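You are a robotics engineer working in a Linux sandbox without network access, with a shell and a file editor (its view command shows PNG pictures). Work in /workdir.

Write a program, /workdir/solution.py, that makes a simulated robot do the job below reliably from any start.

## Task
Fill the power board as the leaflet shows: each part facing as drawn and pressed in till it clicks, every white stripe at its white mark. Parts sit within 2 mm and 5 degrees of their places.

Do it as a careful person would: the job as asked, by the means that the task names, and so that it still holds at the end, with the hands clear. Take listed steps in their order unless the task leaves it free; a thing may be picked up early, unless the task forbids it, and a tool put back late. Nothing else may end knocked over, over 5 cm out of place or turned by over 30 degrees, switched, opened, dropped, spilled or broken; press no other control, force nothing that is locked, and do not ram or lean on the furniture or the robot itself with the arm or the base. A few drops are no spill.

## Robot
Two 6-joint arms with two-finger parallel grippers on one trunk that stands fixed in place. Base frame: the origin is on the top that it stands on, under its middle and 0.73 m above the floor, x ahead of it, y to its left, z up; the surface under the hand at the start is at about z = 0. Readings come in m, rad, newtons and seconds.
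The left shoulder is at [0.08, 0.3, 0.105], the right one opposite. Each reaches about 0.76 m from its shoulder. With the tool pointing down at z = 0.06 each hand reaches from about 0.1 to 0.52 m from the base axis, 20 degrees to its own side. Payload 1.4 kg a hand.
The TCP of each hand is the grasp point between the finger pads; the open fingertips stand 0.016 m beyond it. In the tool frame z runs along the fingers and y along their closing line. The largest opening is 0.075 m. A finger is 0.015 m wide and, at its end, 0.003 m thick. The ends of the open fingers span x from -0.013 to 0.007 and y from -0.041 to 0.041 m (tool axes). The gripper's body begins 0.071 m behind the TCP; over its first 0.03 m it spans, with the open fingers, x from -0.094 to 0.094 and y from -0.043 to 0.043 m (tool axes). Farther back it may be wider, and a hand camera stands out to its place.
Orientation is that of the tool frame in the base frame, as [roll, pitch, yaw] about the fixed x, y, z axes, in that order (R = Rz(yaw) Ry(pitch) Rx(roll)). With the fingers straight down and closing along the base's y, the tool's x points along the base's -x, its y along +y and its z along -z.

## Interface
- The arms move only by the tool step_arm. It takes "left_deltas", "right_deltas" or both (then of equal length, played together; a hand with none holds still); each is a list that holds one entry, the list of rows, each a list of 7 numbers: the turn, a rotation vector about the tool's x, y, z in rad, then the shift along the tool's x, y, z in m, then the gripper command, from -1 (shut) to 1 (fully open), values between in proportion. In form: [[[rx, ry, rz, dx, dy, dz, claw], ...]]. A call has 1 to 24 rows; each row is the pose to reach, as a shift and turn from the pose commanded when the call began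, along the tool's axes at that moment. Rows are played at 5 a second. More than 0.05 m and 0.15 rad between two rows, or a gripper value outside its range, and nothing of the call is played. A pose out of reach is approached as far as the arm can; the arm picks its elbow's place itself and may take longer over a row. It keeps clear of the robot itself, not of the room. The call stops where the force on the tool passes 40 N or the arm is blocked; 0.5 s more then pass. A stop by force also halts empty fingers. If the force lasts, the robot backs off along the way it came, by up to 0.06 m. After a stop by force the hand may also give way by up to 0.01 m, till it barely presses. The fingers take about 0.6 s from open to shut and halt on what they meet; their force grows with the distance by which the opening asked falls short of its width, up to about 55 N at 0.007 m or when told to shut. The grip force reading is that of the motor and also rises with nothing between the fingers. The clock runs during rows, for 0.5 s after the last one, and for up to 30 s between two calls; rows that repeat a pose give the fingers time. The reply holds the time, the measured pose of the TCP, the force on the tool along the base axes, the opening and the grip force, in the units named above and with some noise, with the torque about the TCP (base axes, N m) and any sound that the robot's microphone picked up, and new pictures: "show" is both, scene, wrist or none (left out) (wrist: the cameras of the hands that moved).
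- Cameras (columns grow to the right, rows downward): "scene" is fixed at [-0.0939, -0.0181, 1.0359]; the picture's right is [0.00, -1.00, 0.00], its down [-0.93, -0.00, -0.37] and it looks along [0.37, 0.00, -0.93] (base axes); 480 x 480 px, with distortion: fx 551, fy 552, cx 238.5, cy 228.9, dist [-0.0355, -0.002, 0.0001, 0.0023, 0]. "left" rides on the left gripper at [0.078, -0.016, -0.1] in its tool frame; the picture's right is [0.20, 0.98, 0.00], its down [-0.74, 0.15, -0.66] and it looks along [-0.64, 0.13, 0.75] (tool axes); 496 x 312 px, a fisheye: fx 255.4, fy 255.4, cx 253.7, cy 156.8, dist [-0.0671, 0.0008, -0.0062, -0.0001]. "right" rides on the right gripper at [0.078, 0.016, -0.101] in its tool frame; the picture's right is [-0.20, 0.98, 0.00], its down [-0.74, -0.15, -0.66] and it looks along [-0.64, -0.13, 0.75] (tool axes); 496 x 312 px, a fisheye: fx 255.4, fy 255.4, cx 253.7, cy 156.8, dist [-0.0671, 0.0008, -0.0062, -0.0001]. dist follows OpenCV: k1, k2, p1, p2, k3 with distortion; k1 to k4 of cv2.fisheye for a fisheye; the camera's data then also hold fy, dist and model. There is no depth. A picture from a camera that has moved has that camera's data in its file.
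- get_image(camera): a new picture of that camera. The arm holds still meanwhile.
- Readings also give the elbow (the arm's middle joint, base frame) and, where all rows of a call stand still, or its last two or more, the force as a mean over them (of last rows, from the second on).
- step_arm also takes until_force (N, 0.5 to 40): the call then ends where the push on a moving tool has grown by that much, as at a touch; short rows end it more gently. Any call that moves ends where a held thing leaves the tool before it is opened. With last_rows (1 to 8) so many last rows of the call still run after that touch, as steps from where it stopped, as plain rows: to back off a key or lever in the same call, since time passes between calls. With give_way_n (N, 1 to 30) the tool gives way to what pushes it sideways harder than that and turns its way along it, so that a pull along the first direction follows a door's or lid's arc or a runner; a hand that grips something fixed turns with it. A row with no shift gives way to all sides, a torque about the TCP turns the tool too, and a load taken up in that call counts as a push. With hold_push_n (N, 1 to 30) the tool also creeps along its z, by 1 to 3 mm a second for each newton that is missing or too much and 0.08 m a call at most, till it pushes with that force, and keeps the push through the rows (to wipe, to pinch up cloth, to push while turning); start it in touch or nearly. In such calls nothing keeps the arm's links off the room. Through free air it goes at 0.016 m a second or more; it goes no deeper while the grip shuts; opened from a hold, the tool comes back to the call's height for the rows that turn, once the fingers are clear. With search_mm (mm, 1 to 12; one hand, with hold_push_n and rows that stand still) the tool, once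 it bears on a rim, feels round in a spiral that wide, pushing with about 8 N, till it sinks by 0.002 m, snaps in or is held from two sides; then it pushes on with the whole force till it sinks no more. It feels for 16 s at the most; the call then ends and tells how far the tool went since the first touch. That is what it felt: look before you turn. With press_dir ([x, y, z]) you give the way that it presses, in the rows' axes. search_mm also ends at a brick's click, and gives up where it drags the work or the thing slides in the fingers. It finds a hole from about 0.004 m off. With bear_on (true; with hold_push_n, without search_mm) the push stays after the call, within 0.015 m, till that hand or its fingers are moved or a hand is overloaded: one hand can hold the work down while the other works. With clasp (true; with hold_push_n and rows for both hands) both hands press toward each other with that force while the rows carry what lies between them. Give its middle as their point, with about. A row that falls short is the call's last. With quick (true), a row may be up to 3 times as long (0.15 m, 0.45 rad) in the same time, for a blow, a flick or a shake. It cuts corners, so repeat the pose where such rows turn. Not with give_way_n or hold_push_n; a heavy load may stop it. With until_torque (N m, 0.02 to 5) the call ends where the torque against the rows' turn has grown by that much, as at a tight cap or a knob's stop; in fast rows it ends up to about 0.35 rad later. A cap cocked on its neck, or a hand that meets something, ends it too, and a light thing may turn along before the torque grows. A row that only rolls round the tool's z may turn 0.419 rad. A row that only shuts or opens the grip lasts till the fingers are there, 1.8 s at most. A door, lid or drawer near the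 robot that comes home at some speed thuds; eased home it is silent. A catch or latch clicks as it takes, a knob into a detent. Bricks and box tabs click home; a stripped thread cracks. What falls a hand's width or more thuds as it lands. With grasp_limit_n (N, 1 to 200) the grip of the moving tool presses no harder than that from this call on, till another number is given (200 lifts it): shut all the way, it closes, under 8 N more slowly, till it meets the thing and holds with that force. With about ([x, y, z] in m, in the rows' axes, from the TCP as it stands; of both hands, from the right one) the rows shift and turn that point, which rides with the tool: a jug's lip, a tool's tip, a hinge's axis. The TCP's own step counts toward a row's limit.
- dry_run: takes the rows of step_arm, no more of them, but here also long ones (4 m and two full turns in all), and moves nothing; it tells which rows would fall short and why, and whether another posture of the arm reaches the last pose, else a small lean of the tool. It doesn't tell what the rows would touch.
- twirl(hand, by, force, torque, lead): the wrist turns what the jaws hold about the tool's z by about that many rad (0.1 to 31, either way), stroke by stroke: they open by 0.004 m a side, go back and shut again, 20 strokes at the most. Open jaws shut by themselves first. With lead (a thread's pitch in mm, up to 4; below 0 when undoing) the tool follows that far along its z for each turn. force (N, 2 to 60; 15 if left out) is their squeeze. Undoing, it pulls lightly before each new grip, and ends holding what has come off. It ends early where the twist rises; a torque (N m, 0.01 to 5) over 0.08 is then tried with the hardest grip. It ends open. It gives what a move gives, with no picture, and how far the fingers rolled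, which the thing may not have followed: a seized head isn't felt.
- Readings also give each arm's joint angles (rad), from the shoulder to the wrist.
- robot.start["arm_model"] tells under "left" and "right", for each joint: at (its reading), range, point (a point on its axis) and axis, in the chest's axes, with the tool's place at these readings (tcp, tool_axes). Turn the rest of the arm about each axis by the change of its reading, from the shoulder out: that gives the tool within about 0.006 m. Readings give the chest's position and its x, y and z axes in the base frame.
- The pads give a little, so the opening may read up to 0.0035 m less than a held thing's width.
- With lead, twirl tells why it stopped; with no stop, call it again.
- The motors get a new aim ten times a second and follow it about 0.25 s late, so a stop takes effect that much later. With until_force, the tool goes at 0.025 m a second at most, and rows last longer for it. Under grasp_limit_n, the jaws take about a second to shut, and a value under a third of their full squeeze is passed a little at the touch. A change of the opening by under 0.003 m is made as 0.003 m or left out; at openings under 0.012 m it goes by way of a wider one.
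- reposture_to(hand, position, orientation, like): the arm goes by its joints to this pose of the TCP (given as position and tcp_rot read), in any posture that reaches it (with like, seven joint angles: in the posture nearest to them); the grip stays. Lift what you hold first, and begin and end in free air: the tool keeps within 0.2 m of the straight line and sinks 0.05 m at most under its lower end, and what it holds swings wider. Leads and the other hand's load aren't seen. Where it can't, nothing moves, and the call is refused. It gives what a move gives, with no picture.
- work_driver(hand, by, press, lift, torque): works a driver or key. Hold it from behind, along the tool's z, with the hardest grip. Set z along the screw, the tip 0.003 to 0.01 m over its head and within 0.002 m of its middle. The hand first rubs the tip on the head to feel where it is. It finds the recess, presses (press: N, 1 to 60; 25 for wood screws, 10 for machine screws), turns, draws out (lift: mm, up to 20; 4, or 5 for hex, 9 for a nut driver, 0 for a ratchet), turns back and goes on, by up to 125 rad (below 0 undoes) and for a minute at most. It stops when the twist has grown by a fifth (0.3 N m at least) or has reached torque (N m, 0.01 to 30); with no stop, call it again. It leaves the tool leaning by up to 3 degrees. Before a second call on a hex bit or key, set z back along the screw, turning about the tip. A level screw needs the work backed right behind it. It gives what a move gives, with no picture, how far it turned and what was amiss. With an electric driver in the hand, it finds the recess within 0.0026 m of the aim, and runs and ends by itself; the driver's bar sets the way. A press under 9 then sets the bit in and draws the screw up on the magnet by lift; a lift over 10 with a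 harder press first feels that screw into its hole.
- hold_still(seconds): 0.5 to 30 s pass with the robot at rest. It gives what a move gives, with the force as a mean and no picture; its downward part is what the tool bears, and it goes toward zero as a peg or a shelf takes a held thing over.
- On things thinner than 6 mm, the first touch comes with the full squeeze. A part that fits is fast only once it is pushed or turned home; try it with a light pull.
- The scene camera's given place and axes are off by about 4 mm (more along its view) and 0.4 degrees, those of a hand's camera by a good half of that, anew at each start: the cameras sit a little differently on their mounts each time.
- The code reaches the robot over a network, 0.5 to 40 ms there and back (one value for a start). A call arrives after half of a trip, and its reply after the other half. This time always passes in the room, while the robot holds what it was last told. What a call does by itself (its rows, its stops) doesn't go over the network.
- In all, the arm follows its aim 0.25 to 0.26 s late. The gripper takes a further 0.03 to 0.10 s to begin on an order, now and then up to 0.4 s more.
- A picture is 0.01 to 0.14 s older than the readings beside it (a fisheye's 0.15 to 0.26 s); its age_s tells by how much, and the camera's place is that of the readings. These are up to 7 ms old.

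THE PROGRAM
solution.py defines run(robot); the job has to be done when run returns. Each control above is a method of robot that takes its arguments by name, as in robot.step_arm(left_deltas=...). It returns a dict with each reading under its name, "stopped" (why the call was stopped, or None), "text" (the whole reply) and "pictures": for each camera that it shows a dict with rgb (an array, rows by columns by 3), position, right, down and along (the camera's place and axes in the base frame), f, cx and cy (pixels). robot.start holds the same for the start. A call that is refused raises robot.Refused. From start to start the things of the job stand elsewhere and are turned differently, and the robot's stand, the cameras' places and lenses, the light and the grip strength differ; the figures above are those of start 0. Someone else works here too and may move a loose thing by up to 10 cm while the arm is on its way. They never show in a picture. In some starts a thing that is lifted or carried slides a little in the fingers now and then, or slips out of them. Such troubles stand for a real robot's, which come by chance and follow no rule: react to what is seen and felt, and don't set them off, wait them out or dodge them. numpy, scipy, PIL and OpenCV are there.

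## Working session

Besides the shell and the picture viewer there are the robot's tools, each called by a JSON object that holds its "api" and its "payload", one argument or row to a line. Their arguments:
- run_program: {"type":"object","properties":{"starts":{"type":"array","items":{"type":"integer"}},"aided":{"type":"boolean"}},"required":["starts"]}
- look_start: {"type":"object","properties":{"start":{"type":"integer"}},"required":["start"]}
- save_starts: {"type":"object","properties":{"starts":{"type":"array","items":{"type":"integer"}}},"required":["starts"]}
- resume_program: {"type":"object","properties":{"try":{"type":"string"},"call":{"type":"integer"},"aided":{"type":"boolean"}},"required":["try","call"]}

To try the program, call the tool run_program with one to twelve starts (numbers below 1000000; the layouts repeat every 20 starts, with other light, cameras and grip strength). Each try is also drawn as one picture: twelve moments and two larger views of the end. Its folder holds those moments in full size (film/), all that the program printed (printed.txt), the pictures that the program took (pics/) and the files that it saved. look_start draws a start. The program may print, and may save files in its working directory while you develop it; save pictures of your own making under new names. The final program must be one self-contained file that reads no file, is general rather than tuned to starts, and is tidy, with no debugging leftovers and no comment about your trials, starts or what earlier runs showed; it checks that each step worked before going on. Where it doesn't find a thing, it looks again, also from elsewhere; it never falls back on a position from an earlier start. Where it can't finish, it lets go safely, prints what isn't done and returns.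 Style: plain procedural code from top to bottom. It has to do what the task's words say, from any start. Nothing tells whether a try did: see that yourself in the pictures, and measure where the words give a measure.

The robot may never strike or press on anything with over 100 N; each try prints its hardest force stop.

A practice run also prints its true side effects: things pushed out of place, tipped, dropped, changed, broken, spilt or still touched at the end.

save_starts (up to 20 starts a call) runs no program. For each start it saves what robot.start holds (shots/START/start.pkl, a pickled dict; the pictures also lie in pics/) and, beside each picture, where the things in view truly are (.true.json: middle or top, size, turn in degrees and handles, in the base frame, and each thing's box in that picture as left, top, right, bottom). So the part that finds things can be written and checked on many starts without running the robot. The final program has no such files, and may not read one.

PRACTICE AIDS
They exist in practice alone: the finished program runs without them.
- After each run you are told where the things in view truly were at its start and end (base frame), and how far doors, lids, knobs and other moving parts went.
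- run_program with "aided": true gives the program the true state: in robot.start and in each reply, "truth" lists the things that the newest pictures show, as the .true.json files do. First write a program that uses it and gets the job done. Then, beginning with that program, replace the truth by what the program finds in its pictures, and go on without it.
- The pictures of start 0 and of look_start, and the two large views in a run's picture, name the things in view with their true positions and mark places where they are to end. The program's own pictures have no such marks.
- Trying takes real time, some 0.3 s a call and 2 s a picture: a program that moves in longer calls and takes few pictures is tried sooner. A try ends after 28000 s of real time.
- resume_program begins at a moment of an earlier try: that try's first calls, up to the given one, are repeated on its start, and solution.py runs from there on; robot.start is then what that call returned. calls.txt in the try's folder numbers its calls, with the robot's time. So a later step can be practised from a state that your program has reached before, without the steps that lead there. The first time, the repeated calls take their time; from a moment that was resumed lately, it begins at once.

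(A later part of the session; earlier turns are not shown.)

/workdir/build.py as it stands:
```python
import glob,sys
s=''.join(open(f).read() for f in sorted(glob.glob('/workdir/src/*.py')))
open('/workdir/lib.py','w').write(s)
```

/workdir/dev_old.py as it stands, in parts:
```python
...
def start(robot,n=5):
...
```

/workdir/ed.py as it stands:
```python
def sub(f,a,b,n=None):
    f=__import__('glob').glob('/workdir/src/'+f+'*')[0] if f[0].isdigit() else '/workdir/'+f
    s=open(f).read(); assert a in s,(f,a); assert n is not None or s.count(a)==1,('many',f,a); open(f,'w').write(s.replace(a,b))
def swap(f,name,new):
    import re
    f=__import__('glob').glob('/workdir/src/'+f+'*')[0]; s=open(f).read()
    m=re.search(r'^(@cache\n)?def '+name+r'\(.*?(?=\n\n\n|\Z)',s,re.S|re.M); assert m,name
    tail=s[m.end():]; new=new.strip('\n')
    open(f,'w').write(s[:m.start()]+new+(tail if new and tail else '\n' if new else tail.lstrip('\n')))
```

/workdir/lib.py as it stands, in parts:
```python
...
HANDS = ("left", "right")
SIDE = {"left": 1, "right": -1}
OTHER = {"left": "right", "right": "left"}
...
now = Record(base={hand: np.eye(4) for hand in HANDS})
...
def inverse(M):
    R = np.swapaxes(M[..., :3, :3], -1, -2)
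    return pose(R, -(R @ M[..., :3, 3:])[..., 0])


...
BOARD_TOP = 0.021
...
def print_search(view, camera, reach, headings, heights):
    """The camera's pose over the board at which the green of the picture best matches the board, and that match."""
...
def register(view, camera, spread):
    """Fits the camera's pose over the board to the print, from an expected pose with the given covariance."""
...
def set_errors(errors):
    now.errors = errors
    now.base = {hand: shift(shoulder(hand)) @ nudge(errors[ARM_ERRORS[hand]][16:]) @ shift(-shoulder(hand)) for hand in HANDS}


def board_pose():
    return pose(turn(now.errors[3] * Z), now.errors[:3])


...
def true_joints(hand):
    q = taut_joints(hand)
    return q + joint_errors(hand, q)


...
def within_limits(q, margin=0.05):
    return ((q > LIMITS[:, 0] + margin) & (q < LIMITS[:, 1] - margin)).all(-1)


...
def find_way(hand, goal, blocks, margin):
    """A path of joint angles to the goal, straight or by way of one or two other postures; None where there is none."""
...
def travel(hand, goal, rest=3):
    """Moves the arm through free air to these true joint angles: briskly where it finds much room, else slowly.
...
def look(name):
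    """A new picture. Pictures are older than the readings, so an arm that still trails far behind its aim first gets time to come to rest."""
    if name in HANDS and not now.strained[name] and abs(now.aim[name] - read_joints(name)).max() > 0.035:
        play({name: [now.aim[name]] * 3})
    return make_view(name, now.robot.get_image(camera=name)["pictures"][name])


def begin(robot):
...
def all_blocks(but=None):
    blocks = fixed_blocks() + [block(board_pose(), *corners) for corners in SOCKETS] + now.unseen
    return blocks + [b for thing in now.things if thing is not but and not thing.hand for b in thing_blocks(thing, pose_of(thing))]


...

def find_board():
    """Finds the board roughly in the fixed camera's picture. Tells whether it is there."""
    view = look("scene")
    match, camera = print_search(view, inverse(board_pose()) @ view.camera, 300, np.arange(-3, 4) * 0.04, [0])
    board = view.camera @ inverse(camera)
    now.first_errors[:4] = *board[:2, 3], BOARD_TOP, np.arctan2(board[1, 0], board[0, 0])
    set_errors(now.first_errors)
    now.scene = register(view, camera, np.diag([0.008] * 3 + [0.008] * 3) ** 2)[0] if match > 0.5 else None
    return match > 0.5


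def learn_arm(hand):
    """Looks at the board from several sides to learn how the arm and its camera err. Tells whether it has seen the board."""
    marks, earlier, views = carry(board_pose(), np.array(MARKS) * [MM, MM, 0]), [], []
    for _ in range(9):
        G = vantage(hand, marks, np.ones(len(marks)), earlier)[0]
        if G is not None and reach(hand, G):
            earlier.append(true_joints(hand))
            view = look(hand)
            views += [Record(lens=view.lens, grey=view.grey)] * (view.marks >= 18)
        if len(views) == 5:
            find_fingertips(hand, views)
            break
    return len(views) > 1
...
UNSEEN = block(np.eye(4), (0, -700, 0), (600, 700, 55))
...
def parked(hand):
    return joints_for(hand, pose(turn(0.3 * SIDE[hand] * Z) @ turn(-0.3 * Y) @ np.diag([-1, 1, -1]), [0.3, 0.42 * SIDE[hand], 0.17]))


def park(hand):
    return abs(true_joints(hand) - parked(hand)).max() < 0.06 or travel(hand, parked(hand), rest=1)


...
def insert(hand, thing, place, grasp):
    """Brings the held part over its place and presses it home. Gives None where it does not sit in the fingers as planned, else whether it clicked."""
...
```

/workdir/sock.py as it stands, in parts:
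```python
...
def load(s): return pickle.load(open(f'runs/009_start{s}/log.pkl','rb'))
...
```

View /workdir/runs/044_start251/film.png

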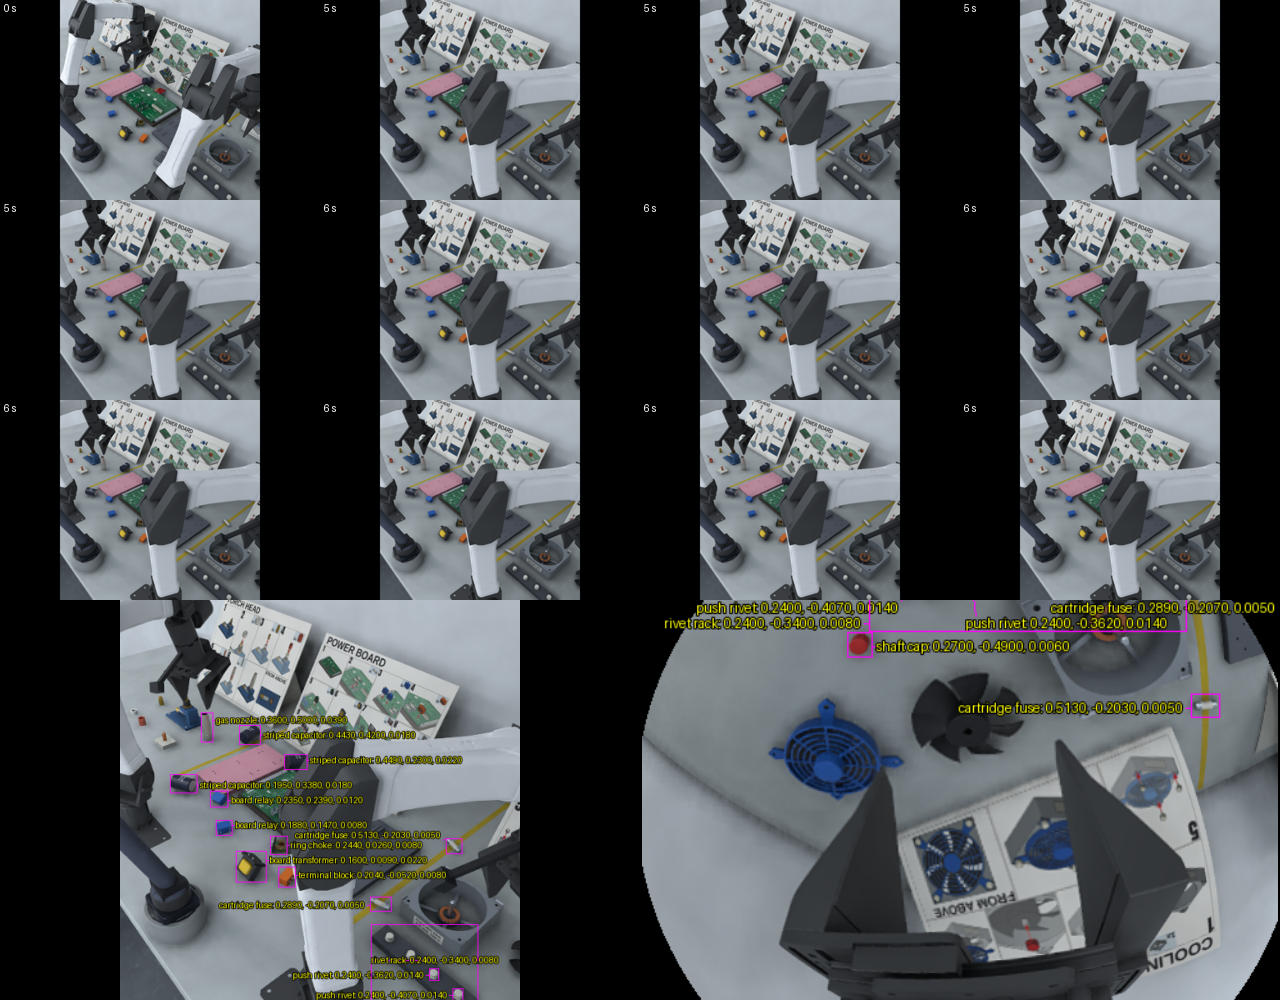

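View /workdir/runs/044_start251/pics/005_scene.png

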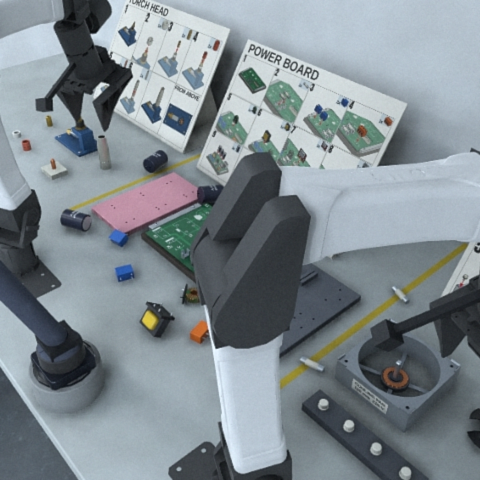

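```bash
cd /workdir && grep -n "^def print_search" -A48 solution.py; grep -n "^def get_ready" -A32 solution.py; grep -n "^def look" -A42 solution.py; grep -n "^def begin" -A32 solution.py; grep -n "^def board_pose" -A8 solution.py; grep -n "^def register" -A45 solution.py; cat runs/044_start251/pics/005_scene.json; ls shots | wc -l; nproc
```

```text
439:def print_search(view, camera, reach, headings, heights):
440-    """The camera's pose over the board at which the green of the picture best matches the board, and that match."""
441-    wanted = cv2.resize(greenness(PRINT), None, fx=0.25, fy=0.25, interpolation=cv2.INTER_AREA)
442-    green, best = cv2.GaussianBlur(greenness(view.rgb), (0, 0), 0.7), (-1, camera)
443-    for heading, height in zip(*grid(headings, heights)):
444-        guess = pose(turn(heading * Z), height * Z) @ camera
445-        match = cv2.matchTemplate(from_above(view.lens, green, guess, PRINT_SPAN + reach, 2), wanted, cv2.TM_CCOEFF_NORMED)
446-        if match.max() > best[0]:
447-            cell = np.unravel_index(match.argmax(), match.shape)
448-            best = match.max(), shift(np.r_[2 * np.array(cell) - reach, 0] * MM) @ guess
449-    return best
450-
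451-
452-def print_matches(view, camera, reach):
453-    """Marks of the print that are found within reach (mm) of where they are expected: points, pixels, quality."""
454-    above = from_above(view.lens, view.grey, camera, PRINT_SPAN, PRINT_STEP)
455-    free = from_above(view.lens, view.free, camera, PRINT_SPAN, PRINT_STEP)
456-    w, found = int(reach / PRINT_STEP), []
457-    for x, y, half in MARKS:
458-        r, c, h = *np.round((PRINT_SPAN - (x, y)) / PRINT_STEP).astype(int), int(half / PRINT_STEP)
459-        point = np.r_[PRINT_SPAN - np.array([r, c]) * PRINT_STEP, 0] * MM
460-        line = camera[:3, 3] - point
461-        grain = np.linalg.norm(line) / view.lens["f"] / (PRINT_STEP * MM) / np.sqrt(max(unit(line)[2], 0.01))
462-        if min(r, c) < h + w or free[r - h:r + h + 1, c - h:c + h + 1].min() < 0.9 or grain > 6:
463-            continue
464-        patch = cv2.GaussianBlur(PRINT_GREY[r - h - 6:r + h + 7, c - h - 6:c + h + 7], (0, 0), 0.65 * grain)[6:-6, 6:-6]
465-        match = cv2.matchTemplate(above[r - h - w:r + h + w + 1, c - h - w:c + h + w + 1], patch, cv2.TM_CCOEFF_NORMED)
466-        i, j = np.unravel_index(match.argmax(), match.shape)
467-        if match[i, j] > 0.75 and 0 < i < match.shape[0] - 1 and 0 < j < match.shape[1] - 1:
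468-            off = np.array([i - w + peak(*match[i - 1:i + 2, j]), j - w + peak(*match[i, j - 1:j + 2]), 0])
469-            found.append([*point, *project(view.lens, carry(inverse(camera), point - off * PRINT_STEP * MM)), match[i, j]])
470-    found = np.array(found).reshape(-1, 6)
471-    return found[:, :3], found[:, 3:5], found[:, 5]
472-
473-
474-def peak(before, at, after):
475-    """Where the top of a parabola through three values lies."""
476-    return (before - after) / (2 * (before + after - 2 * at) - 1e-9)
477-
478-
479-def fit_camera(lens, camera, spread, points, pixels, quality):
480-    """The camera's pose from matched points and an expected pose; the points' information, their pull and their number."""
481-    fitted, trust = camera, np.linalg.inv(spread)
482-    noise = 0.12 + 1.2 * (1 - quality)
483-    for tolerance in (1000, 30, 12, 8, 5, 3, 2, 2, 2):
484-        seen = carry(inverse(fitted), points)
485-        miss = (pixels - project(lens, seen)) / noise[:, None]
486-        weight = 1 / (1 + (miss ** 2).sum(1) / tolerance ** 2) ** 2
487-        J = -pixel_jacobian(lens, seen) @ motion_jacobian(seen) / noise[:, None, None]
2675:def get_ready():
2676-    """Finds the board, learns how the arms err and finds the things on the bench. Tells whether the work can begin."""
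2677-    now.unseen = [UNSEEN]
2678-    for hand in HANDS:
2679-        park(hand)
2680-    if not any(find_board() for _ in range(3)):
2681-        return False
2682-    for hand in HANDS:
2683-        if not (learn_arm(hand) or learn_arm(hand)):
2684-            return False
2685-        park(hand)
2686-    search(12, beyond=0)
2687-    if any(map(missing, CUES)):
2688-        search(10)
2689-    return True
2690-
2691-
2692-def clear_away():
2693-    """Lays down what the hands still hold and draws both arms back."""
2694-    for hand in HANDS:
2695-        if now.held[hand]:
2696-            put_down(hand)
2697-    for hand in HANDS:
2698-        if not park(hand):
2699-            back_away(hand, Z)
2700-            park(hand)
2701-
2702-
2703-def run(robot):
2704-    begin(robot)
2705-    if any(carefully(get_ready) for _ in range(3)):
2706-        for _ in range(3):
2707-            if not all(map(fill, empty_places())) or carefully(check_board):
540:def looks_of(paint):
541-    """The share, mean and spread of each tone that a paint can take: plain, in deep shade, under glare, or in the green of the board."""
542-    mean, spread = np.reshape(PAINTS[paint], (2, 3))
543-    light = np.exp(2.2 * (mean[2] + np.r_[mean[0], 0, mean[1]]))
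544-    looks = [(1, mean, spread), (0.15, mean * [1.25, 1.4, 1] - [0, 0, 0.5], spread), (0.1, mean * [0.9, 0.8, 1] - [0, 0, 1], spread)]
545-    for white in (0.12, 0.35, 0.9, 2):
546-        red, green, blue = np.log(light + white) / 2.2
547-        washed = white / (light[1] + white)
548-        looks.append((0.08, (red - green, blue - green, green), spread * (1 - washed) + np.array([0.07, 0.05, 0.17]) * washed))
549-    if np.hypot(*mean[:2]) > 0.5:
550-        looks.append((0.2, mean - [0.33, 0.3, 0], np.clip(spread, 0.13, [0.17, 0.25, 0.3])))
551-    return looks + [(0.2, (-0.17, -0.05, -0.55), (0.08, 0.04, 0.25))] * (paint == "metal")
552-
553-
554-def paint_fit(view, paint):
555-    """The log odds, for each pixel, that it shows this paint."""
556-    if paint not in view.fits:
557-        odds = [np.float32(np.log(share / 15.75 / np.prod(spread))) - (view.tone - np.float32(mean)) ** 2 @ (0.5 / np.float32(spread) ** 2)
558-                for share, mean, spread in looks_of(paint)]
559-        view.fits[paint] = np.clip(np.max(odds, 0) - view.usual, -2, 3)
560-    return view.fits[paint]
561-
562-
563-def in_sight(view, points):
564-    """The pixels of points in the camera's frame, and whether nothing known stands before them."""
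565-    pixels = project(view.lens, points)
566-    return pixels, sample(view.depth, pixels, cv2.INTER_NEAREST) > np.sqrt((points * points).sum(-1)) - 0.002
567-
568-
569-def likeness(view, model, poses, stride=1):
570-    """How well the picture shows the part at each of the poses, by colours and by edges, and how much of it is in sight."""
571-    M = (inverse(view.camera) @ poses).astype(np.float32)
572-    side = ((inverse(M)[:, :3, 3] - model.middle) @ SIGHT_LINES.T).argmax(1)
573-    used = np.flatnonzero(model.skin_shown[np.unique(side)].any(0))[::stride]
574-    pixels, seen = in_sight(view, carry(M, model.skin[used].astype(np.float32)))
575-    area, colours = model.skin_shown[:, used][side], 0
576-    for paint in np.unique(model.paint[used]):
577-        own = model.paint[used] == paint
578-        colours += (sample(paint_fit(view, list(PAINTS)[paint]), pixels[:, own]) * area[:, own] * seen[:, own]).sum(1)
579-    colours, share = colours / area.sum(1).mean(), (area * seen).sum(1) / area.sum(1)
580-    used = np.flatnonzero(model.edge_shown[np.unique(side)].any(0))[::stride]
581-    pixels, seen = in_sight(view, carry(M, model.edge[used].astype(np.float32)))
582-    way = unit(project(view.lens, carry(M, (model.edge + model.along * MM)[used].astype(np.float32))) - pixels)
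--
1218:def look(name):
1219-    """A new picture. Pictures are older than the readings, so an arm that still trails far behind its aim first gets time to come to rest."""
1220-    if name in HANDS and not now.strained[name] and abs(now.aim[name] - read_joints(name)).max() > 0.035:
1221-        play({name: [now.aim[name]] * 3})
1222-    return make_view(name, now.robot.get_image(camera=name)["pictures"][name])
1223-
1224-
1225-def begin(robot):
1226-    now.robot, now.reading, now.sights, now.scene, now.clicks = robot, robot.start, [], None, 0
1227-    now.opening, now.sure, now.held = dict.fromkeys(HANDS, WIDEST), dict.fromkeys(HANDS, False), dict.fromkeys(HANDS)
1228-    now.moves, now.strained, now.gripped, now.clear = {hand: [] for hand in HANDS}, dict.fromkeys(HANDS, False), {}, {}
1229-    now.chance, now.things, now.lost, now.phantoms, now.unseen = np.random.default_rng(0), [], [], [], []
1230-    now.first_errors, now.first_spread = usual_errors()
1231-    now.spread = now.first_spread
1232-    set_errors(now.first_errors)
1233-    pictures = robot.start["pictures"]
1234-    now.lens = {name: {key: picture[key] for key in ("f", "fy", "cx", "cy", "dist", "model")} for name, picture in pictures.items()}
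1235-    now.aim = {hand: read_joints(hand) for hand in HANDS}
1236-    now.mount = {hand: inverse(read_tool(hand)) @ given_place(pictures[hand]) for hand in HANDS}
1237-    for hand in HANDS:
1238-        own = Record(lens=now.lens[hand], rgb=pictures[hand]["rgb"], camera=now.mount[hand])
1239-        now.clear[hand] = cv2.erode(np.float32(depth_image(own, hand_balls(hand, WIDEST), []) > 5), np.ones((25, 25)), borderValue=0)
1240-
1241-
1242-# ---------------------------------------------------------------- what is known of the things on the bench
1243-
1244-# The parts in the leaflet's order, with the place (mm, board frame) of the middle of each one's underside.
1245-PLACES = [("fuse", (-34, -12, 3.5)), ("fuse", (-61, -12, 3.5)), ("relay", (-53, 87, 0)), ("relay", (-53, 44, 0)),
1246-          ("terminal block", (-55, -78, 0)), ("choke", (-2, 8, 0)), ("transformer", (-4, 75, 0)), ("control card", (-8, -66, 3.5)),
1247-          ("rectifier", (49, -72, 0)), ("capacitor", (49, 83, 0)), ("capacitor", (49, 38, 0)), ("capacitor", (49, -7, 0))]
1248-SOCKETS = [((x - dx, -12 - dy, 0), (x + dx, -12 + dy, top)) for x in (-34, -61) for dx, dy, top in ((7, 18, 13), (3, 22, 10.5))] \
1249-    + [((-13, -97.5, 0), (-3, -34.5, 11))]
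1250-
1251-
1252-def place_pose(place):
1253-    return board_pose() @ shift(np.array(PLACES[place][1]) * MM)
1254-
1255-
1256-def new_thing(kind, P):
1257-    return Record(kind=kind, model=model_of(kind), pose=inverse(board_pose()) @ P, hand=None, place=None, failures=[], setbacks=0, fumbles=0,
1258-                  shoves=0, clearness=None, odds=np.zeros(len(flips_of(kind))))
1259-
1260-
1225:def begin(robot):
1226-    now.robot, now.reading, now.sights, now.scene, now.clicks = robot, robot.start, [], None, 0
1227-    now.opening, now.sure, now.held = dict.fromkeys(HANDS, WIDEST), dict.fromkeys(HANDS, False), dict.fromkeys(HANDS)
1228-    now.moves, now.strained, now.gripped, now.clear = {hand: [] for hand in HANDS}, dict.fromkeys(HANDS, False), {}, {}
1229-    now.chance, now.things, now.lost, now.phantoms, now.unseen = np.random.default_rng(0), [], [], [], []
1230-    now.first_errors, now.first_spread = usual_errors()
1231-    now.spread = now.first_spread
1232-    set_errors(now.first_errors)
1233-    pictures = robot.start["pictures"]
1234-    now.lens = {name: {key: picture[key] for key in ("f", "fy", "cx", "cy", "dist", "model")} for name, picture in pictures.items()}
1235-    now.aim = {hand: read_joints(hand) for hand in HANDS}
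1236-    now.mount = {hand: inverse(read_tool(hand)) @ given_place(pictures[hand]) for hand in HANDS}
1237-    for hand in HANDS:
1238-        own = Record(lens=now.lens[hand], rgb=pictures[hand]["rgb"], camera=now.mount[hand])
1239-        now.clear[hand] = cv2.erode(np.float32(depth_image(own, hand_balls(hand, WIDEST), []) > 5), np.ones((25, 25)), borderValue=0)
1240-
1241-
1242-# ---------------------------------------------------------------- what is known of the things on the bench
1243-
1244-# The parts in the leaflet's order, with the place (mm, board frame) of the middle of each one's underside.
1245-PLACES = [("fuse", (-34, -12, 3.5)), ("fuse", (-61, -12, 3.5)), ("relay", (-53, 87, 0)), ("relay", (-53, 44, 0)),
1246-          ("terminal block", (-55, -78, 0)), ("choke", (-2, 8, 0)), ("transformer", (-4, 75, 0)), ("control card", (-8, -66, 3.5)),
1247-          ("rectifier", (49, -72, 0)), ("capacitor", (49, 83, 0)), ("capacitor", (49, 38, 0)), ("capacitor", (49, -7, 0))]
1248-SOCKETS = [((x - dx, -12 - dy, 0), (x + dx, -12 + dy, top)) for x in (-34, -61) for dx, dy, top in ((7, 18, 13), (3, 22, 10.5))] \
1249-    + [((-13, -97.5, 0), (-3, -34.5, 11))]
1250-
1251-
1252-def place_pose(place):
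1253-    return board_pose() @ shift(np.array(PLACES[place][1]) * MM)
1254-
1255-
1256-def new_thing(kind, P):
1257-    return Record(kind=kind, model=model_of(kind), pose=inverse(board_pose()) @ P, hand=None, place=None, failures=[], setbacks=0, fumbles=0,
726:def board_pose():
727-    return pose(turn(now.errors[3] * Z), now.errors[:3])
728-
729-
730-def weight_torques(hand, q):
731-    """The torques that the arm's weight puts on its second to fifth joint."""
732-    frames = links(hand, q)
733-    axes = [frames[1][:3, 1], frames[2][:3, 1], frames[3][:3, 1], SIDE[hand] * frames[4][:3, 2]]
734-    moments = np.cumsum([9.81 * mass * carry(frames[k], middle) for k, mass, middle in MASSES[::-1]], 0)[::-1]
494:def register(view, camera, spread):
495-    """Fits the camera's pose over the board to the print, from an expected pose with the given covariance."""
496-    J = motion_jacobian(inverse(camera)[:3, 3])
497-    doubt = np.sqrt(np.trace(J @ spread @ J.T)) / MM
498-    best, starts, reaches, leeway = (camera, np.zeros((6, 6)), np.zeros(6), 0), [camera], (3.5, 1.5) if doubt < 2.2 else (6.5, 3, 1.5), spread
499-    if (from_above(view.lens, greenness(view.rgb), camera, PRINT_SPAN, 4) > 0.12).mean() < (0.15 if doubt > 4 else 0.02):
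500-        return best
501-    if doubt > 4:
502-        reach = 2 * int(min(doubt + 4, 25))
503-        found = print_search(view, camera, reach, np.arange(-2, 3) * reach / 1200, np.array([-1, 0, 1]) * reach / 4000)[1]
504-        around = np.array([(0, 0, 0), (1, 1, 0), (-1, -1, 0), (1, -1, 0), (-1, 1, 0)]) * 0.006
505-        starts = [shift(step) @ start for step in around for start in (found, camera)]
506-        reaches, leeway = (6, 4, 2.5, 1.5), np.diag([0.06] * 3 + [0.02] * 3) ** 2
507-    for start in starts:
508-        result = (start,)
509-        for reach in reaches:
510-            result = fit_camera(view.lens, start, leeway, *print_matches(view, result[0], reach))
511-        miss = gap(camera, result[0])
512-        if result[3] > best[3] and miss @ np.linalg.solve(spread, miss) < 150 and (doubt <= 4 or result[3] >= 18):
513-            best = result
514-        if best[3] >= 30:
515-            break
516-    return best
517-
518-
519-# ---------------------------------------------------------------- finding a part's pose in a picture
520-
521-def prepare(view):
522-    """Adds to a view how well each pixel fits each paint, and the way its edges run."""
523-    log = np.log(cv2.GaussianBlur(view.rgb, (0, 0), 0.5) + 8)
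524-    tone = np.stack([log[..., 0] - log[..., 1], log[..., 2] - log[..., 1], log[..., 1]], -1)
525-    few = tone[::3, ::3].reshape(-1, 3)
526-    grey = few[(abs(few[:, :2]).max(1) < 0.22) & (few[:, 2] >= np.percentile(few[:, 2], 55))]
527-    view.tone = tone - np.float32(np.median(grey, 0) if len(grey) > 50 else [0, 0, 4.9])
528-    width, counts = np.float32([0.04, 0.04, 0.12]), (80, 80, 40)
529-    cells = np.ravel_multi_index(tuple(np.moveaxis((view.tone / width + (40, 40, 28)).astype(int), -1, 0)), counts, mode="clip")
530-    usual = ndimage.gaussian_filter(np.bincount(cells.ravel(), minlength=np.prod(counts)).reshape(counts) / cells.size / width.prod(), 0.8)
531-    view.usual, view.fits = np.log(usual + 0.03).astype(np.float32).ravel()[cells], {}
532-    smooth = cv2.GaussianBlur(log, (0, 0), 0.6)
533-    gx, gy = cv2.Sobel(smooth, cv2.CV_32F, 1, 0) / 8, cv2.Sobel(smooth, cv2.CV_32F, 0, 1) / 8
534-    xx, yy, xy = (gx * gx).sum(-1), (gy * gy).sum(-1), (gx * gy).sum(-1)
535-    view.busy = 4 * cv2.GaussianBlur((xx + yy) / (xx + yy + 0.005), (0, 0), 2)
536-    view.grain = cv2.GaussianBlur(np.stack([yy - xx, -2 * xy], -1) / (xx + yy + 0.005)[..., None], (0, 0), 0.7)
537-
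538-
539-@cache
{"position": [-0.1735, -0.5594, 0.6837], "right": [0.7512, -0.6601, 0.0], "down": [-0.3952, -0.4497, -0.801], "along": [0.5288, 0.6017, -0.5986], "f": 580.6, "cx": 238.5, "cy": 228.9, "fy": 581.6, "dist": [-0.0355, -0.002, 0.0001, 0.0023, 0], "model": "radial", "age_s": 0.089}20
2
```

```bash
cd /workdir && grep -n "now.scene\|\"scene\"\|PARK" solution.py; grep -n "^def park" -B4 -A16 solution.py; grep -n "^def make_view" -A42 solution.py; grep -n "^def reach" -A16 solution.py; grep -n "^def travel" -A34 solution.py; grep -n "^def fixed_blocks" -A16 solution.py; cat drv_short.py; cat ed.py; grep -ln "def find_board\|def get_ready" src/*.py
```

```text
1206:    if name == "scene":
1207:        view.camera = given_place(picture) if now.scene is None else board_pose() @ now.scene
1211:    if name != "scene":
1226:    now.robot, now.reading, now.sights, now.scene, now.clicks = robot, robot.start, [], None, 0
1501:    view = look("scene")
1506:    now.scene = register(view, camera, np.diag([0.008] * 3 + [0.008] * 3) ** 2)[0] if match > 0.5 else None
1725:    views = [look("scene"), *sweep(spots, needs, most)]
2097-
2098-
2099-# ---------------------------------------------------------------- handling
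2100-
2101:def parked(hand):
2102-    return joints_for(hand, pose(turn(0.3 * SIDE[hand] * Z) @ turn(-0.3 * Y) @ np.diag([-1, 1, -1]), [0.3, 0.42 * SIDE[hand], 0.17]))
2103-
2104-
2105:def park(hand):
2106-    return abs(true_joints(hand) - parked(hand)).max() < 0.06 or travel(hand, parked(hand), rest=1)
2107-
2108-
2109-def reach(hand, G):
2110-    """Brings the hand to the pose G, and the other arm out of its way."""
2111-    goal, other = joints_for(hand, G), OTHER[hand]
2112-    if not within_limits(goal, 0):
2113-        return False
2114-    if ball_distance(body_balls(hand, goal), body_balls(other, true_joints(other))) < 0.07:
2115-        park(other)
2116-    return travel(hand, goal) or (park(other) and travel(hand, goal)) or (park(hand) and travel(hand, goal))
2117-
2118-
2119-def pose_over(hand, G, way):
2120-    """A pose some centimetres from G along the way, leant and set outward if need be, from which the arm can travel freely."""
2121-    outward = unit((G[:3, 3] - shoulder(hand)) * [1, 1, 0])
1203:def make_view(name, picture):
1204-    view = Record(hand=name, lens=now.lens[name], marks=0, rgb=picture["rgb"].astype(np.float32))
1205-    view.grey = view.rgb[..., :2].mean(-1)
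1206-    if name == "scene":
1207-        view.camera = given_place(picture) if now.scene is None else board_pose() @ now.scene
1208-    else:
1209-        view.q, view.camera = taut_joints(name), true_tool(name) @ camera_mount(name)
1210-    view.free = np.float32(depth_image(view, robot_balls(view), blocks_in(view)) > 5)
1211-    if name != "scene":
1212-        place_view(view)
1213-    view.balls = robot_balls(view)
1214-    prepare(view)
1215-    return view
1216-
1217-
1218-def look(name):
1219-    """A new picture. Pictures are older than the readings, so an arm that still trails far behind its aim first gets time to come to rest."""
1220-    if name in HANDS and not now.strained[name] and abs(now.aim[name] - read_joints(name)).max() > 0.035:
1221-        play({name: [now.aim[name]] * 3})
1222-    return make_view(name, now.robot.get_image(camera=name)["pictures"][name])
1223-
1224-
1225-def begin(robot):
1226-    now.robot, now.reading, now.sights, now.scene, now.clicks = robot, robot.start, [], None, 0
1227-    now.opening, now.sure, now.held = dict.fromkeys(HANDS, WIDEST), dict.fromkeys(HANDS, False), dict.fromkeys(HANDS)
1228-    now.moves, now.strained, now.gripped, now.clear = {hand: [] for hand in HANDS}, dict.fromkeys(HANDS, False), {}, {}
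1229-    now.chance, now.things, now.lost, now.phantoms, now.unseen = np.random.default_rng(0), [], [], [], []
1230-    now.first_errors, now.first_spread = usual_errors()
1231-    now.spread = now.first_spread
1232-    set_errors(now.first_errors)
1233-    pictures = robot.start["pictures"]
1234-    now.lens = {name: {key: picture[key] for key in ("f", "fy", "cx", "cy", "dist", "model")} for name, picture in pictures.items()}
1235-    now.aim = {hand: read_joints(hand) for hand in HANDS}
1236-    now.mount = {hand: inverse(read_tool(hand)) @ given_place(pictures[hand]) for hand in HANDS}
1237-    for hand in HANDS:
1238-        own = Record(lens=now.lens[hand], rgb=pictures[hand]["rgb"], camera=now.mount[hand])
1239-        now.clear[hand] = cv2.erode(np.float32(depth_image(own, hand_balls(hand, WIDEST), []) > 5), np.ones((25, 25)), borderValue=0)
1240-
1241-
1242-# ---------------------------------------------------------------- what is known of the things on the bench
1243-
1244-# The parts in the leaflet's order, with the place (mm, board frame) of the middle of each one's underside.
1245-PLACES = [("fuse", (-34, -12, 3.5)), ("fuse", (-61, -12, 3.5)), ("relay", (-53, 87, 0)), ("relay", (-53, 44, 0)),
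1840:def reachable(hand, G, back, margin=0.05):
1841-    """Which tool poses the arm can take, and also that far back along the tool and that far up."""
1842-    return np.all([within_limits(joints_for(hand, M), margin) for M in (G, G @ shift(-back * Z), shift(back * Z) @ G)], 0)
1843-
1844-
1845-def arm_room(hand, q, blocks, opening=0.05):
1846-    """The room to spare between the arm itself and the blocks, and between the hand and the robot."""
1847-    return np.minimum(block_distances(arm_balls(hand, q)[:, 2:], blocks).min(1) - 0.012, self_room(hand, q, opening) - 0.002)
1848-
1849-
1850-def back_room(hand, G, openings):
1851-    """The room to spare between the fitted parts and the back of the gripper, whose place is less sure than that of its fingertips."""
1852-    back = np.linalg.norm(hand_balls(hand, 0)[:, :3] - PAD, axis=1) > 0.04
1853-    fitted = [b for thing in now.things if thing.place is not None for b in thing_blocks(thing, pose_of(thing))]
1854-    return block_distances(gripper_balls(hand, G, openings)[:, back], fitted).min(1) - 0.012
1855-
1856-
--
2109:def reach(hand, G):
2110-    """Brings the hand to the pose G, and the other arm out of its way."""
2111-    goal, other = joints_for(hand, G), OTHER[hand]
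2112-    if not within_limits(goal, 0):
2113-        return False
2114-    if ball_distance(body_balls(hand, goal), body_balls(other, true_joints(other))) < 0.07:
2115-        park(other)
2116-    return travel(hand, goal) or (park(other) and travel(hand, goal)) or (park(hand) and travel(hand, goal))
2117-
2118-
2119-def pose_over(hand, G, way):
2120-    """A pose some centimetres from G along the way, leant and set outward if need be, from which the arm can travel freely."""
2121-    outward = unit((G[:3, 3] - shoulder(hand)) * [1, 1, 0])
2122-    height, lean, out = grid(np.arange(0.02, 0.1, 0.01), np.array([0, 0.1, 0.2, 0.3, -0.15, -0.3]), np.array([0, 0.4]))
2123-    poses = pose(Rotation.from_rotvec(lean[:, None] * np.cross(outward, Z)).as_matrix() @ G[:3, :3],
2124-                 G[:3, 3] + height[:, None] * (way + out[:, None] * outward))
2125-    q = joints_for(hand, poses)
1111:def travel(hand, goal, rest=3):
1112-    """Moves the arm through free air to these true joint angles: briskly where it finds much room, else slowly.
1113-    It halts at each corner of its way, so as not to cut it. Tells whether it got there."""
1114-    for margin, pace in ((0.035, 1), (0.027, 0.65), (0.02, 0.4), (0.02, 0.3)):
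1115-        if not now.sure[hand]:
1116-            set_aim(hand)
1117-        path = find_way(hand, goal, all_blocks(), margin)
1118-        if path and not any(follow(hand, [q], 0.07 * pace, 0.28 * pace, rest if q is goal else 1, quick=True) for q in path):
1119-            return True
1120-    return False
1121-
1122-
1123-def line(A, B, count=5):
1124-    """Poses along the straight way from A to B."""
1125-    v = gap(A, B)
1126-    return np.array([A @ nudge(v * k / count) for k in range(1, count + 1)])
1127-
1128-
1129-def glide(hand, G, step=0.012, rest=3, **options):
1130-    """Moves the tool straight to the true pose G."""
1131-    path = joints_for(hand, line(true_tool(hand), G))
1132-    path = path[np.isfinite(path).all(1)]
1133-    return follow(hand, path, step, 0.07, rest, **options) if len(path) else "out of reach"
1134-
1135-
1136-def miss_of(hand, G, weights=(0.02, 0.02, 0.03, 1, 1, 1)):
1137-    """How far the tool is from the pose G; a turn counts by what it does a little way off."""
1138-    return np.linalg.norm(gap(true_tool(hand), G) * weights)
1139-
1140-
1141-def settle(hand, G, tolerance=0.001, weights=(0.02, 0.02, 0.03, 1, 1, 1), tries=5):
1142-    """Works off what friction has left between the tool and the pose G. Joints move in small jerks, so it stirs as few as will do."""
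1143-    for _ in range(tries):
1144-        q, here = true_joints(hand), true_tool(hand)
1145-        miss, J = gap(here, G) * weights, jacobian(hand, q, here) * np.array(weights)[:, None]
899:def fixed_blocks():
900-    """The table, the robot's feet and mast, and the fittings round the board."""
901-    level, base = board_pose() @ shift(-now.errors[2] * Z), np.eye(4)
902-    blocks = [block(base, (-2000, -2000, -500), (2000, 2000, 0)), block(base, (-45, -45, 0), (45, 45, 25)),
903-              block(base, (-25, -25, 0), (25, 25, 900)), *foot_blocks()]
904-    blocks += [block(level, (x0, y0, 0), (x1, y1, top)) for x0, x1, y0, y1, top in BENCH]
905-    return blocks + [block(level @ pose(turn(0.55 * Y), [0.176, 0, 0]), (0, y0, 0), (200, y1, 320)) for y0, y1 in LEAFLETS]
906-
907-
908-def block_distances(balls, blocks):
909-    """How far each ball (last axis but one) is from the nearest block."""
910-    flat = np.nan_to_num(balls.reshape(-1, 4).astype(np.float32))
911-    low, high = flat[:, :3].min(0), flat[:, :3].max(0)
912-    nearest = np.full(len(flat), 0.1, np.float32)
913-    for into, half in blocks:
914-        if (abs(carry(into, (low + high) / 2)) - half - abs(into[:3, :3]) @ (high - low) / 2).max() < 0.1:
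915-            out = abs(np.float32(into[:3, :3]) @ flat[:, :3].T + np.float32(into[:3, 3:])) - np.float32(half[:, None])
import sys; sys.path.insert(0,'/workdir')
from dev import *
def run(robot):
  try:
    begin(robot); STATE.B=true_board(robot.start['truth'])
    print(get_ready(),*STATE.log,now.reading['t'])
    STATE.limit=520
    for place in range(2):
        try: ok=fill(place)
        except Overtime: ok=False
    clear_away()
  except Exception: print(traceback.format_exc()[-900:])
  usage()
def sub(f,a,b,n=None):
    f=__import__('glob').glob('/workdir/src/'+f+'*')[0] if f[0].isdigit() else '/workdir/'+f
    s=open(f).read(); assert a in s,(f,a); assert n is not None or s.count(a)==1,('many',f,a); open(f,'w').write(s.replace(a,b))
def swap(f,name,new):
    import re
    f=__import__('glob').glob('/workdir/src/'+f+'*')[0]; s=open(f).read()
    m=re.search(r'^(@cache\n)?def '+name+r'\(.*?(?=\n\n\n|\Z)',s,re.S|re.M); assert m,name
    tail=s[m.end():]; new=new.strip('\n')
    open(f,'w').write(s[:m.start()]+new+(tail if new and tail else '\n' if new else tail.lstrip('\n')))
src/45_looking.py
src/70_job.py
```

```bash
cd /workdir && cat > /tmp/e44.py <<'EOF'
from ed import *
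import glob
swap('45','find_board','''
def find_board():
    """Finds the board roughly in the fixed camera's picture. Tells whether it is there."""
    view = look("scene")
    match, camera = print_search(view, inverse(board_pose()) @ view.camera, 300, np.arange(-3, 4) * 0.04, [0])
    if match <= 0.5:
        return False
    board = view.camera @ inverse(camera)
    now.first_errors[:4] = *board[:2, 3], BOARD_TOP, np.arctan2(board[1, 0], board[0, 0])
    set_errors(now.first_errors)
    now.scene = register(view, camera, np.diag([0.008] * 3 + [0.008] * 3) ** 2)[0]
    return True


def seek_board():
    """Looks for the board and, since an arm may hide it, again with the arms elsewhere. Tells whether it is there."""
    for aside in (ASIDE, 0.3, 0.2, 0.52):
        for hand in HANDS:
            park(hand, aside)
        if find_board():
            return True
    return False
''')
f=[p for p in glob.glob('/workdir/src/*.py') if 'def parked(' in open(p).read()][0].split('/workdir/')[1]
sub(f,'def parked(hand):','# How far to its own side a hand waits.\nASIDE = 0.42\n\n\ndef parked(hand, aside=ASIDE):')
sub(f,'[0.3, 0.42 * SIDE[hand], 0.17]','[0.3, aside * SIDE[hand], 0.17]')
sub(f,'''def park(hand):
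    return abs(true_joints(hand) - parked(hand)).max() < 0.06 or travel(hand, parked(hand), rest=1)''','''def park(hand, aside=ASIDE):
    goal = parked(hand, aside)
    return abs(true_joints(hand) - goal).max() < 0.06 or travel(hand, goal, rest=1)''')
sub('70','''    for hand in HANDS:
        park(hand)
    if not any(find_board() for _ in range(3)):
        return False
    for hand in HANDS:
        if not (learn_arm''','''    if not seek_board():
        return False
    for hand in HANDS:
        park(OTHER[hand])
        if not (learn_arm''')
EOF
PYTHONPATH=. python /tmp/e44.py && python build.py && diff lib.py v/lib_043.py; python /tmp/unused.py; cat > /tmp/t44.py <<'EOF'
import sys,pickle,glob; sys.path.insert(0,'/workdir')
import lib; from lib import *
class R: pass
r=R(); r.start=pickle.load(open(sorted(glob.glob('/workdir/shots/*/start.pkl'))[0],'rb'))
begin(r); now.unseen=[UNSEEN]
for h in HANDS:
    for a in (0.42,0.3,0.2,0.52):
        q=parked(h,a); print(h,a,q.round(2),within_limits(q,0.05), bool(find_way(h,q,all_blocks(),0.035)))
EOF
timeout 60 python /tmp/t44.py
```

```text
1503,1504d1502
<     if match <= 0.5:
<         return False
1508,1519c1506,1507
<     now.scene = register(view, camera, np.diag([0.008] * 3 + [0.008] * 3) ** 2)[0]
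<     return True
< 
< 
< def seek_board():
<     """Looks for the board and, since an arm may hide it, again with the arms elsewhere. Tells whether it is there."""
<     for aside in (ASIDE, 0.3, 0.2, 0.52):
<         for hand in HANDS:
<             park(hand, aside)
<         if find_board():
<             return True
<     return False
---
>     now.scene = register(view, camera, np.diag([0.008] * 3 + [0.008] * 3) ** 2)[0] if match > 0.5 else None
>     return match > 0.5
2113,2114c2101,2102
< # How far to its own side a hand waits.
< ASIDE = 0.42
---
> def parked(hand):
>     return joints_for(hand, pose(turn(0.3 * SIDE[hand] * Z) @ turn(-0.3 * Y) @ np.diag([-1, 1, -1]), [0.3, 0.42 * SIDE[hand], 0.17]))
2117,2123c2105,2106
< def parked(hand, aside=ASIDE):
<     return joints_for(hand, pose(turn(0.3 * SIDE[hand] * Z) @ turn(-0.3 * Y) @ np.diag([-1, 1, -1]), [0.3, aside * SIDE[hand], 0.17]))
< 
< 
< def park(hand, aside=ASIDE):
<     goal = parked(hand, aside)
<     return abs(true_joints(hand) - goal).max() < 0.06 or travel(hand, goal, rest=1)
---
> def park(hand):
>     return abs(true_joints(hand) - parked(hand)).max() < 0.06 or travel(hand, parked(hand), rest=1)
2695c2678,2680
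<     if not seek_board():
---
>     for hand in HANDS:
>         park(hand)
>     if not any(find_board() for _ in range(3)):
2698d2682
<         park(OTHER[hand])
['def draw_print():', 'PRINT, MARKS = draw_print(), print_marks()', '        print("A step was broken off:", trouble)', '        print("Not fitted:", ", ".join(PLACES[place][0] for place in empty_places()))', '        print("Every part has clicked into its place.")']
188
left 0.42 [-0.47 -0.09  1.73  1.22  1.52 -0.16] True True
left 0.3 [ 0.   -0.19  1.82  1.25  1.66  0.29] True True
left 0.2 [ 0.4  -0.1   1.74  1.29  1.75  0.68] True True
left 0.52 [-0.75  0.13  1.5   1.25  1.45 -0.43] True True
right 0.42 [-0.47 -0.09  1.73  1.22  1.52 -0.16] True True
right 0.3 [ 0.   -0.19  1.82  1.25  1.66  0.29] True True
right 0.2 [ 0.4  -0.1   1.74  1.29  1.75  0.68] True True
right 0.52 [-0.75  0.13  1.5   1.25  1.45 -0.43] True True
```

```bash
cd /workdir && cp lib.py solution.py && cp lib.py v/lib_045.py && python -c "import solution"
```

```text
(no output)
```

{"api": "run_program", "payload": {
  "starts": [251]
}}

```text
start 251: the program ran to its end; ended at 1344 s after 852 calls; force stops 0; side effects: none; picture: runs/045_start251/film.png
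truly, at the start (base frame, m): striped capacitor middle [0.449, 0.23, 0.022], turned -43.0 degrees; striped capacitor middle [0.443, 0.42, 0.018], turned -163.0 degrees; striped capacitor middle [0.195, 0.338, 0.018], turned 116.0 degrees; board relay middle [0.188, 0.147, 0.008], turned 161.0 degrees; board relay middle [0.235, 0.239, 0.012], turned -77.0 degrees; ring choke middle [0.244, 0.026, 0.008], turned 42.0 degrees; finned rectifier middle [0.188, -0.174, 0.013], turned -168.0 degrees; board transformer middle [0.16, 0.009, 0.022], turned -91.0 degrees; terminal block middle [0.204, -0.052, 0.008], turned -163.0 degrees; cartridge fuse middle [0.289, -0.207, 0.005], turned -75.0 degrees; cartridge fuse middle [0.513, -0.203, 0.005], turned -108.0 degrees; control card middle [0.446, 0.134, 0.011], turned 19.0 degrees; fan housing middle [0.36, -0.305, 0.021], turned -90.0 degrees; pink parts pad middle [0.35, 0.305, 0.006], turned -90.0 degrees; push rivet middle [0.24, -0.272, 0.014], turned -90.0 degrees; push rivet middle [0.24, -0.317, 0.014], turned -90.0 degrees
truly, at the end (base frame, m): striped capacitor middle [0.399, 0.183, 0.043], turned -90.0 degrees; striped capacitor middle [0.399, 0.138, 0.043], turned -90.0 degrees; striped capacitor middle [0.399, 0.093, 0.043], turned -90.0 degrees; board relay middle [0.297, 0.187, 0.029], turned -90.0 degrees; board relay middle [0.297, 0.144, 0.029], turned -90.0 degrees; ring choke middle [0.348, 0.108, 0.034], turned 91.0 degrees; finned rectifier middle [0.4, 0.028, 0.038], turned -91.0 degrees; board transformer middle [0.346, 0.175, 0.037], turned -91.0 degrees; terminal block middle [0.295, 0.022, 0.028], turned -89.0 degrees; cartridge fuse middle [0.289, 0.088, 0.029], turned 90.0 degrees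; cartridge fuse middle [0.316, 0.088, 0.029], turned -90.0 degrees; control card middle [0.337, 0.034, 0.044], turned -90.0 degrees; push rivet middle [0.24, -0.407, 0.014], turned -90.0 degrees; gas nozzle middle [0.36, 0.5, 0.039], turned -90.0 degrees; push rivet middle [0.24, -0.362, 0.014], turned -90.0 degrees; shaft cap middle [0.27, -0.49, 0.006], turned -90.0 degrees
Every part has clicked into its place.
```

```bash
cd /workdir && cmp solution.py v/lib_045.py && echo same
```

```text
same
```

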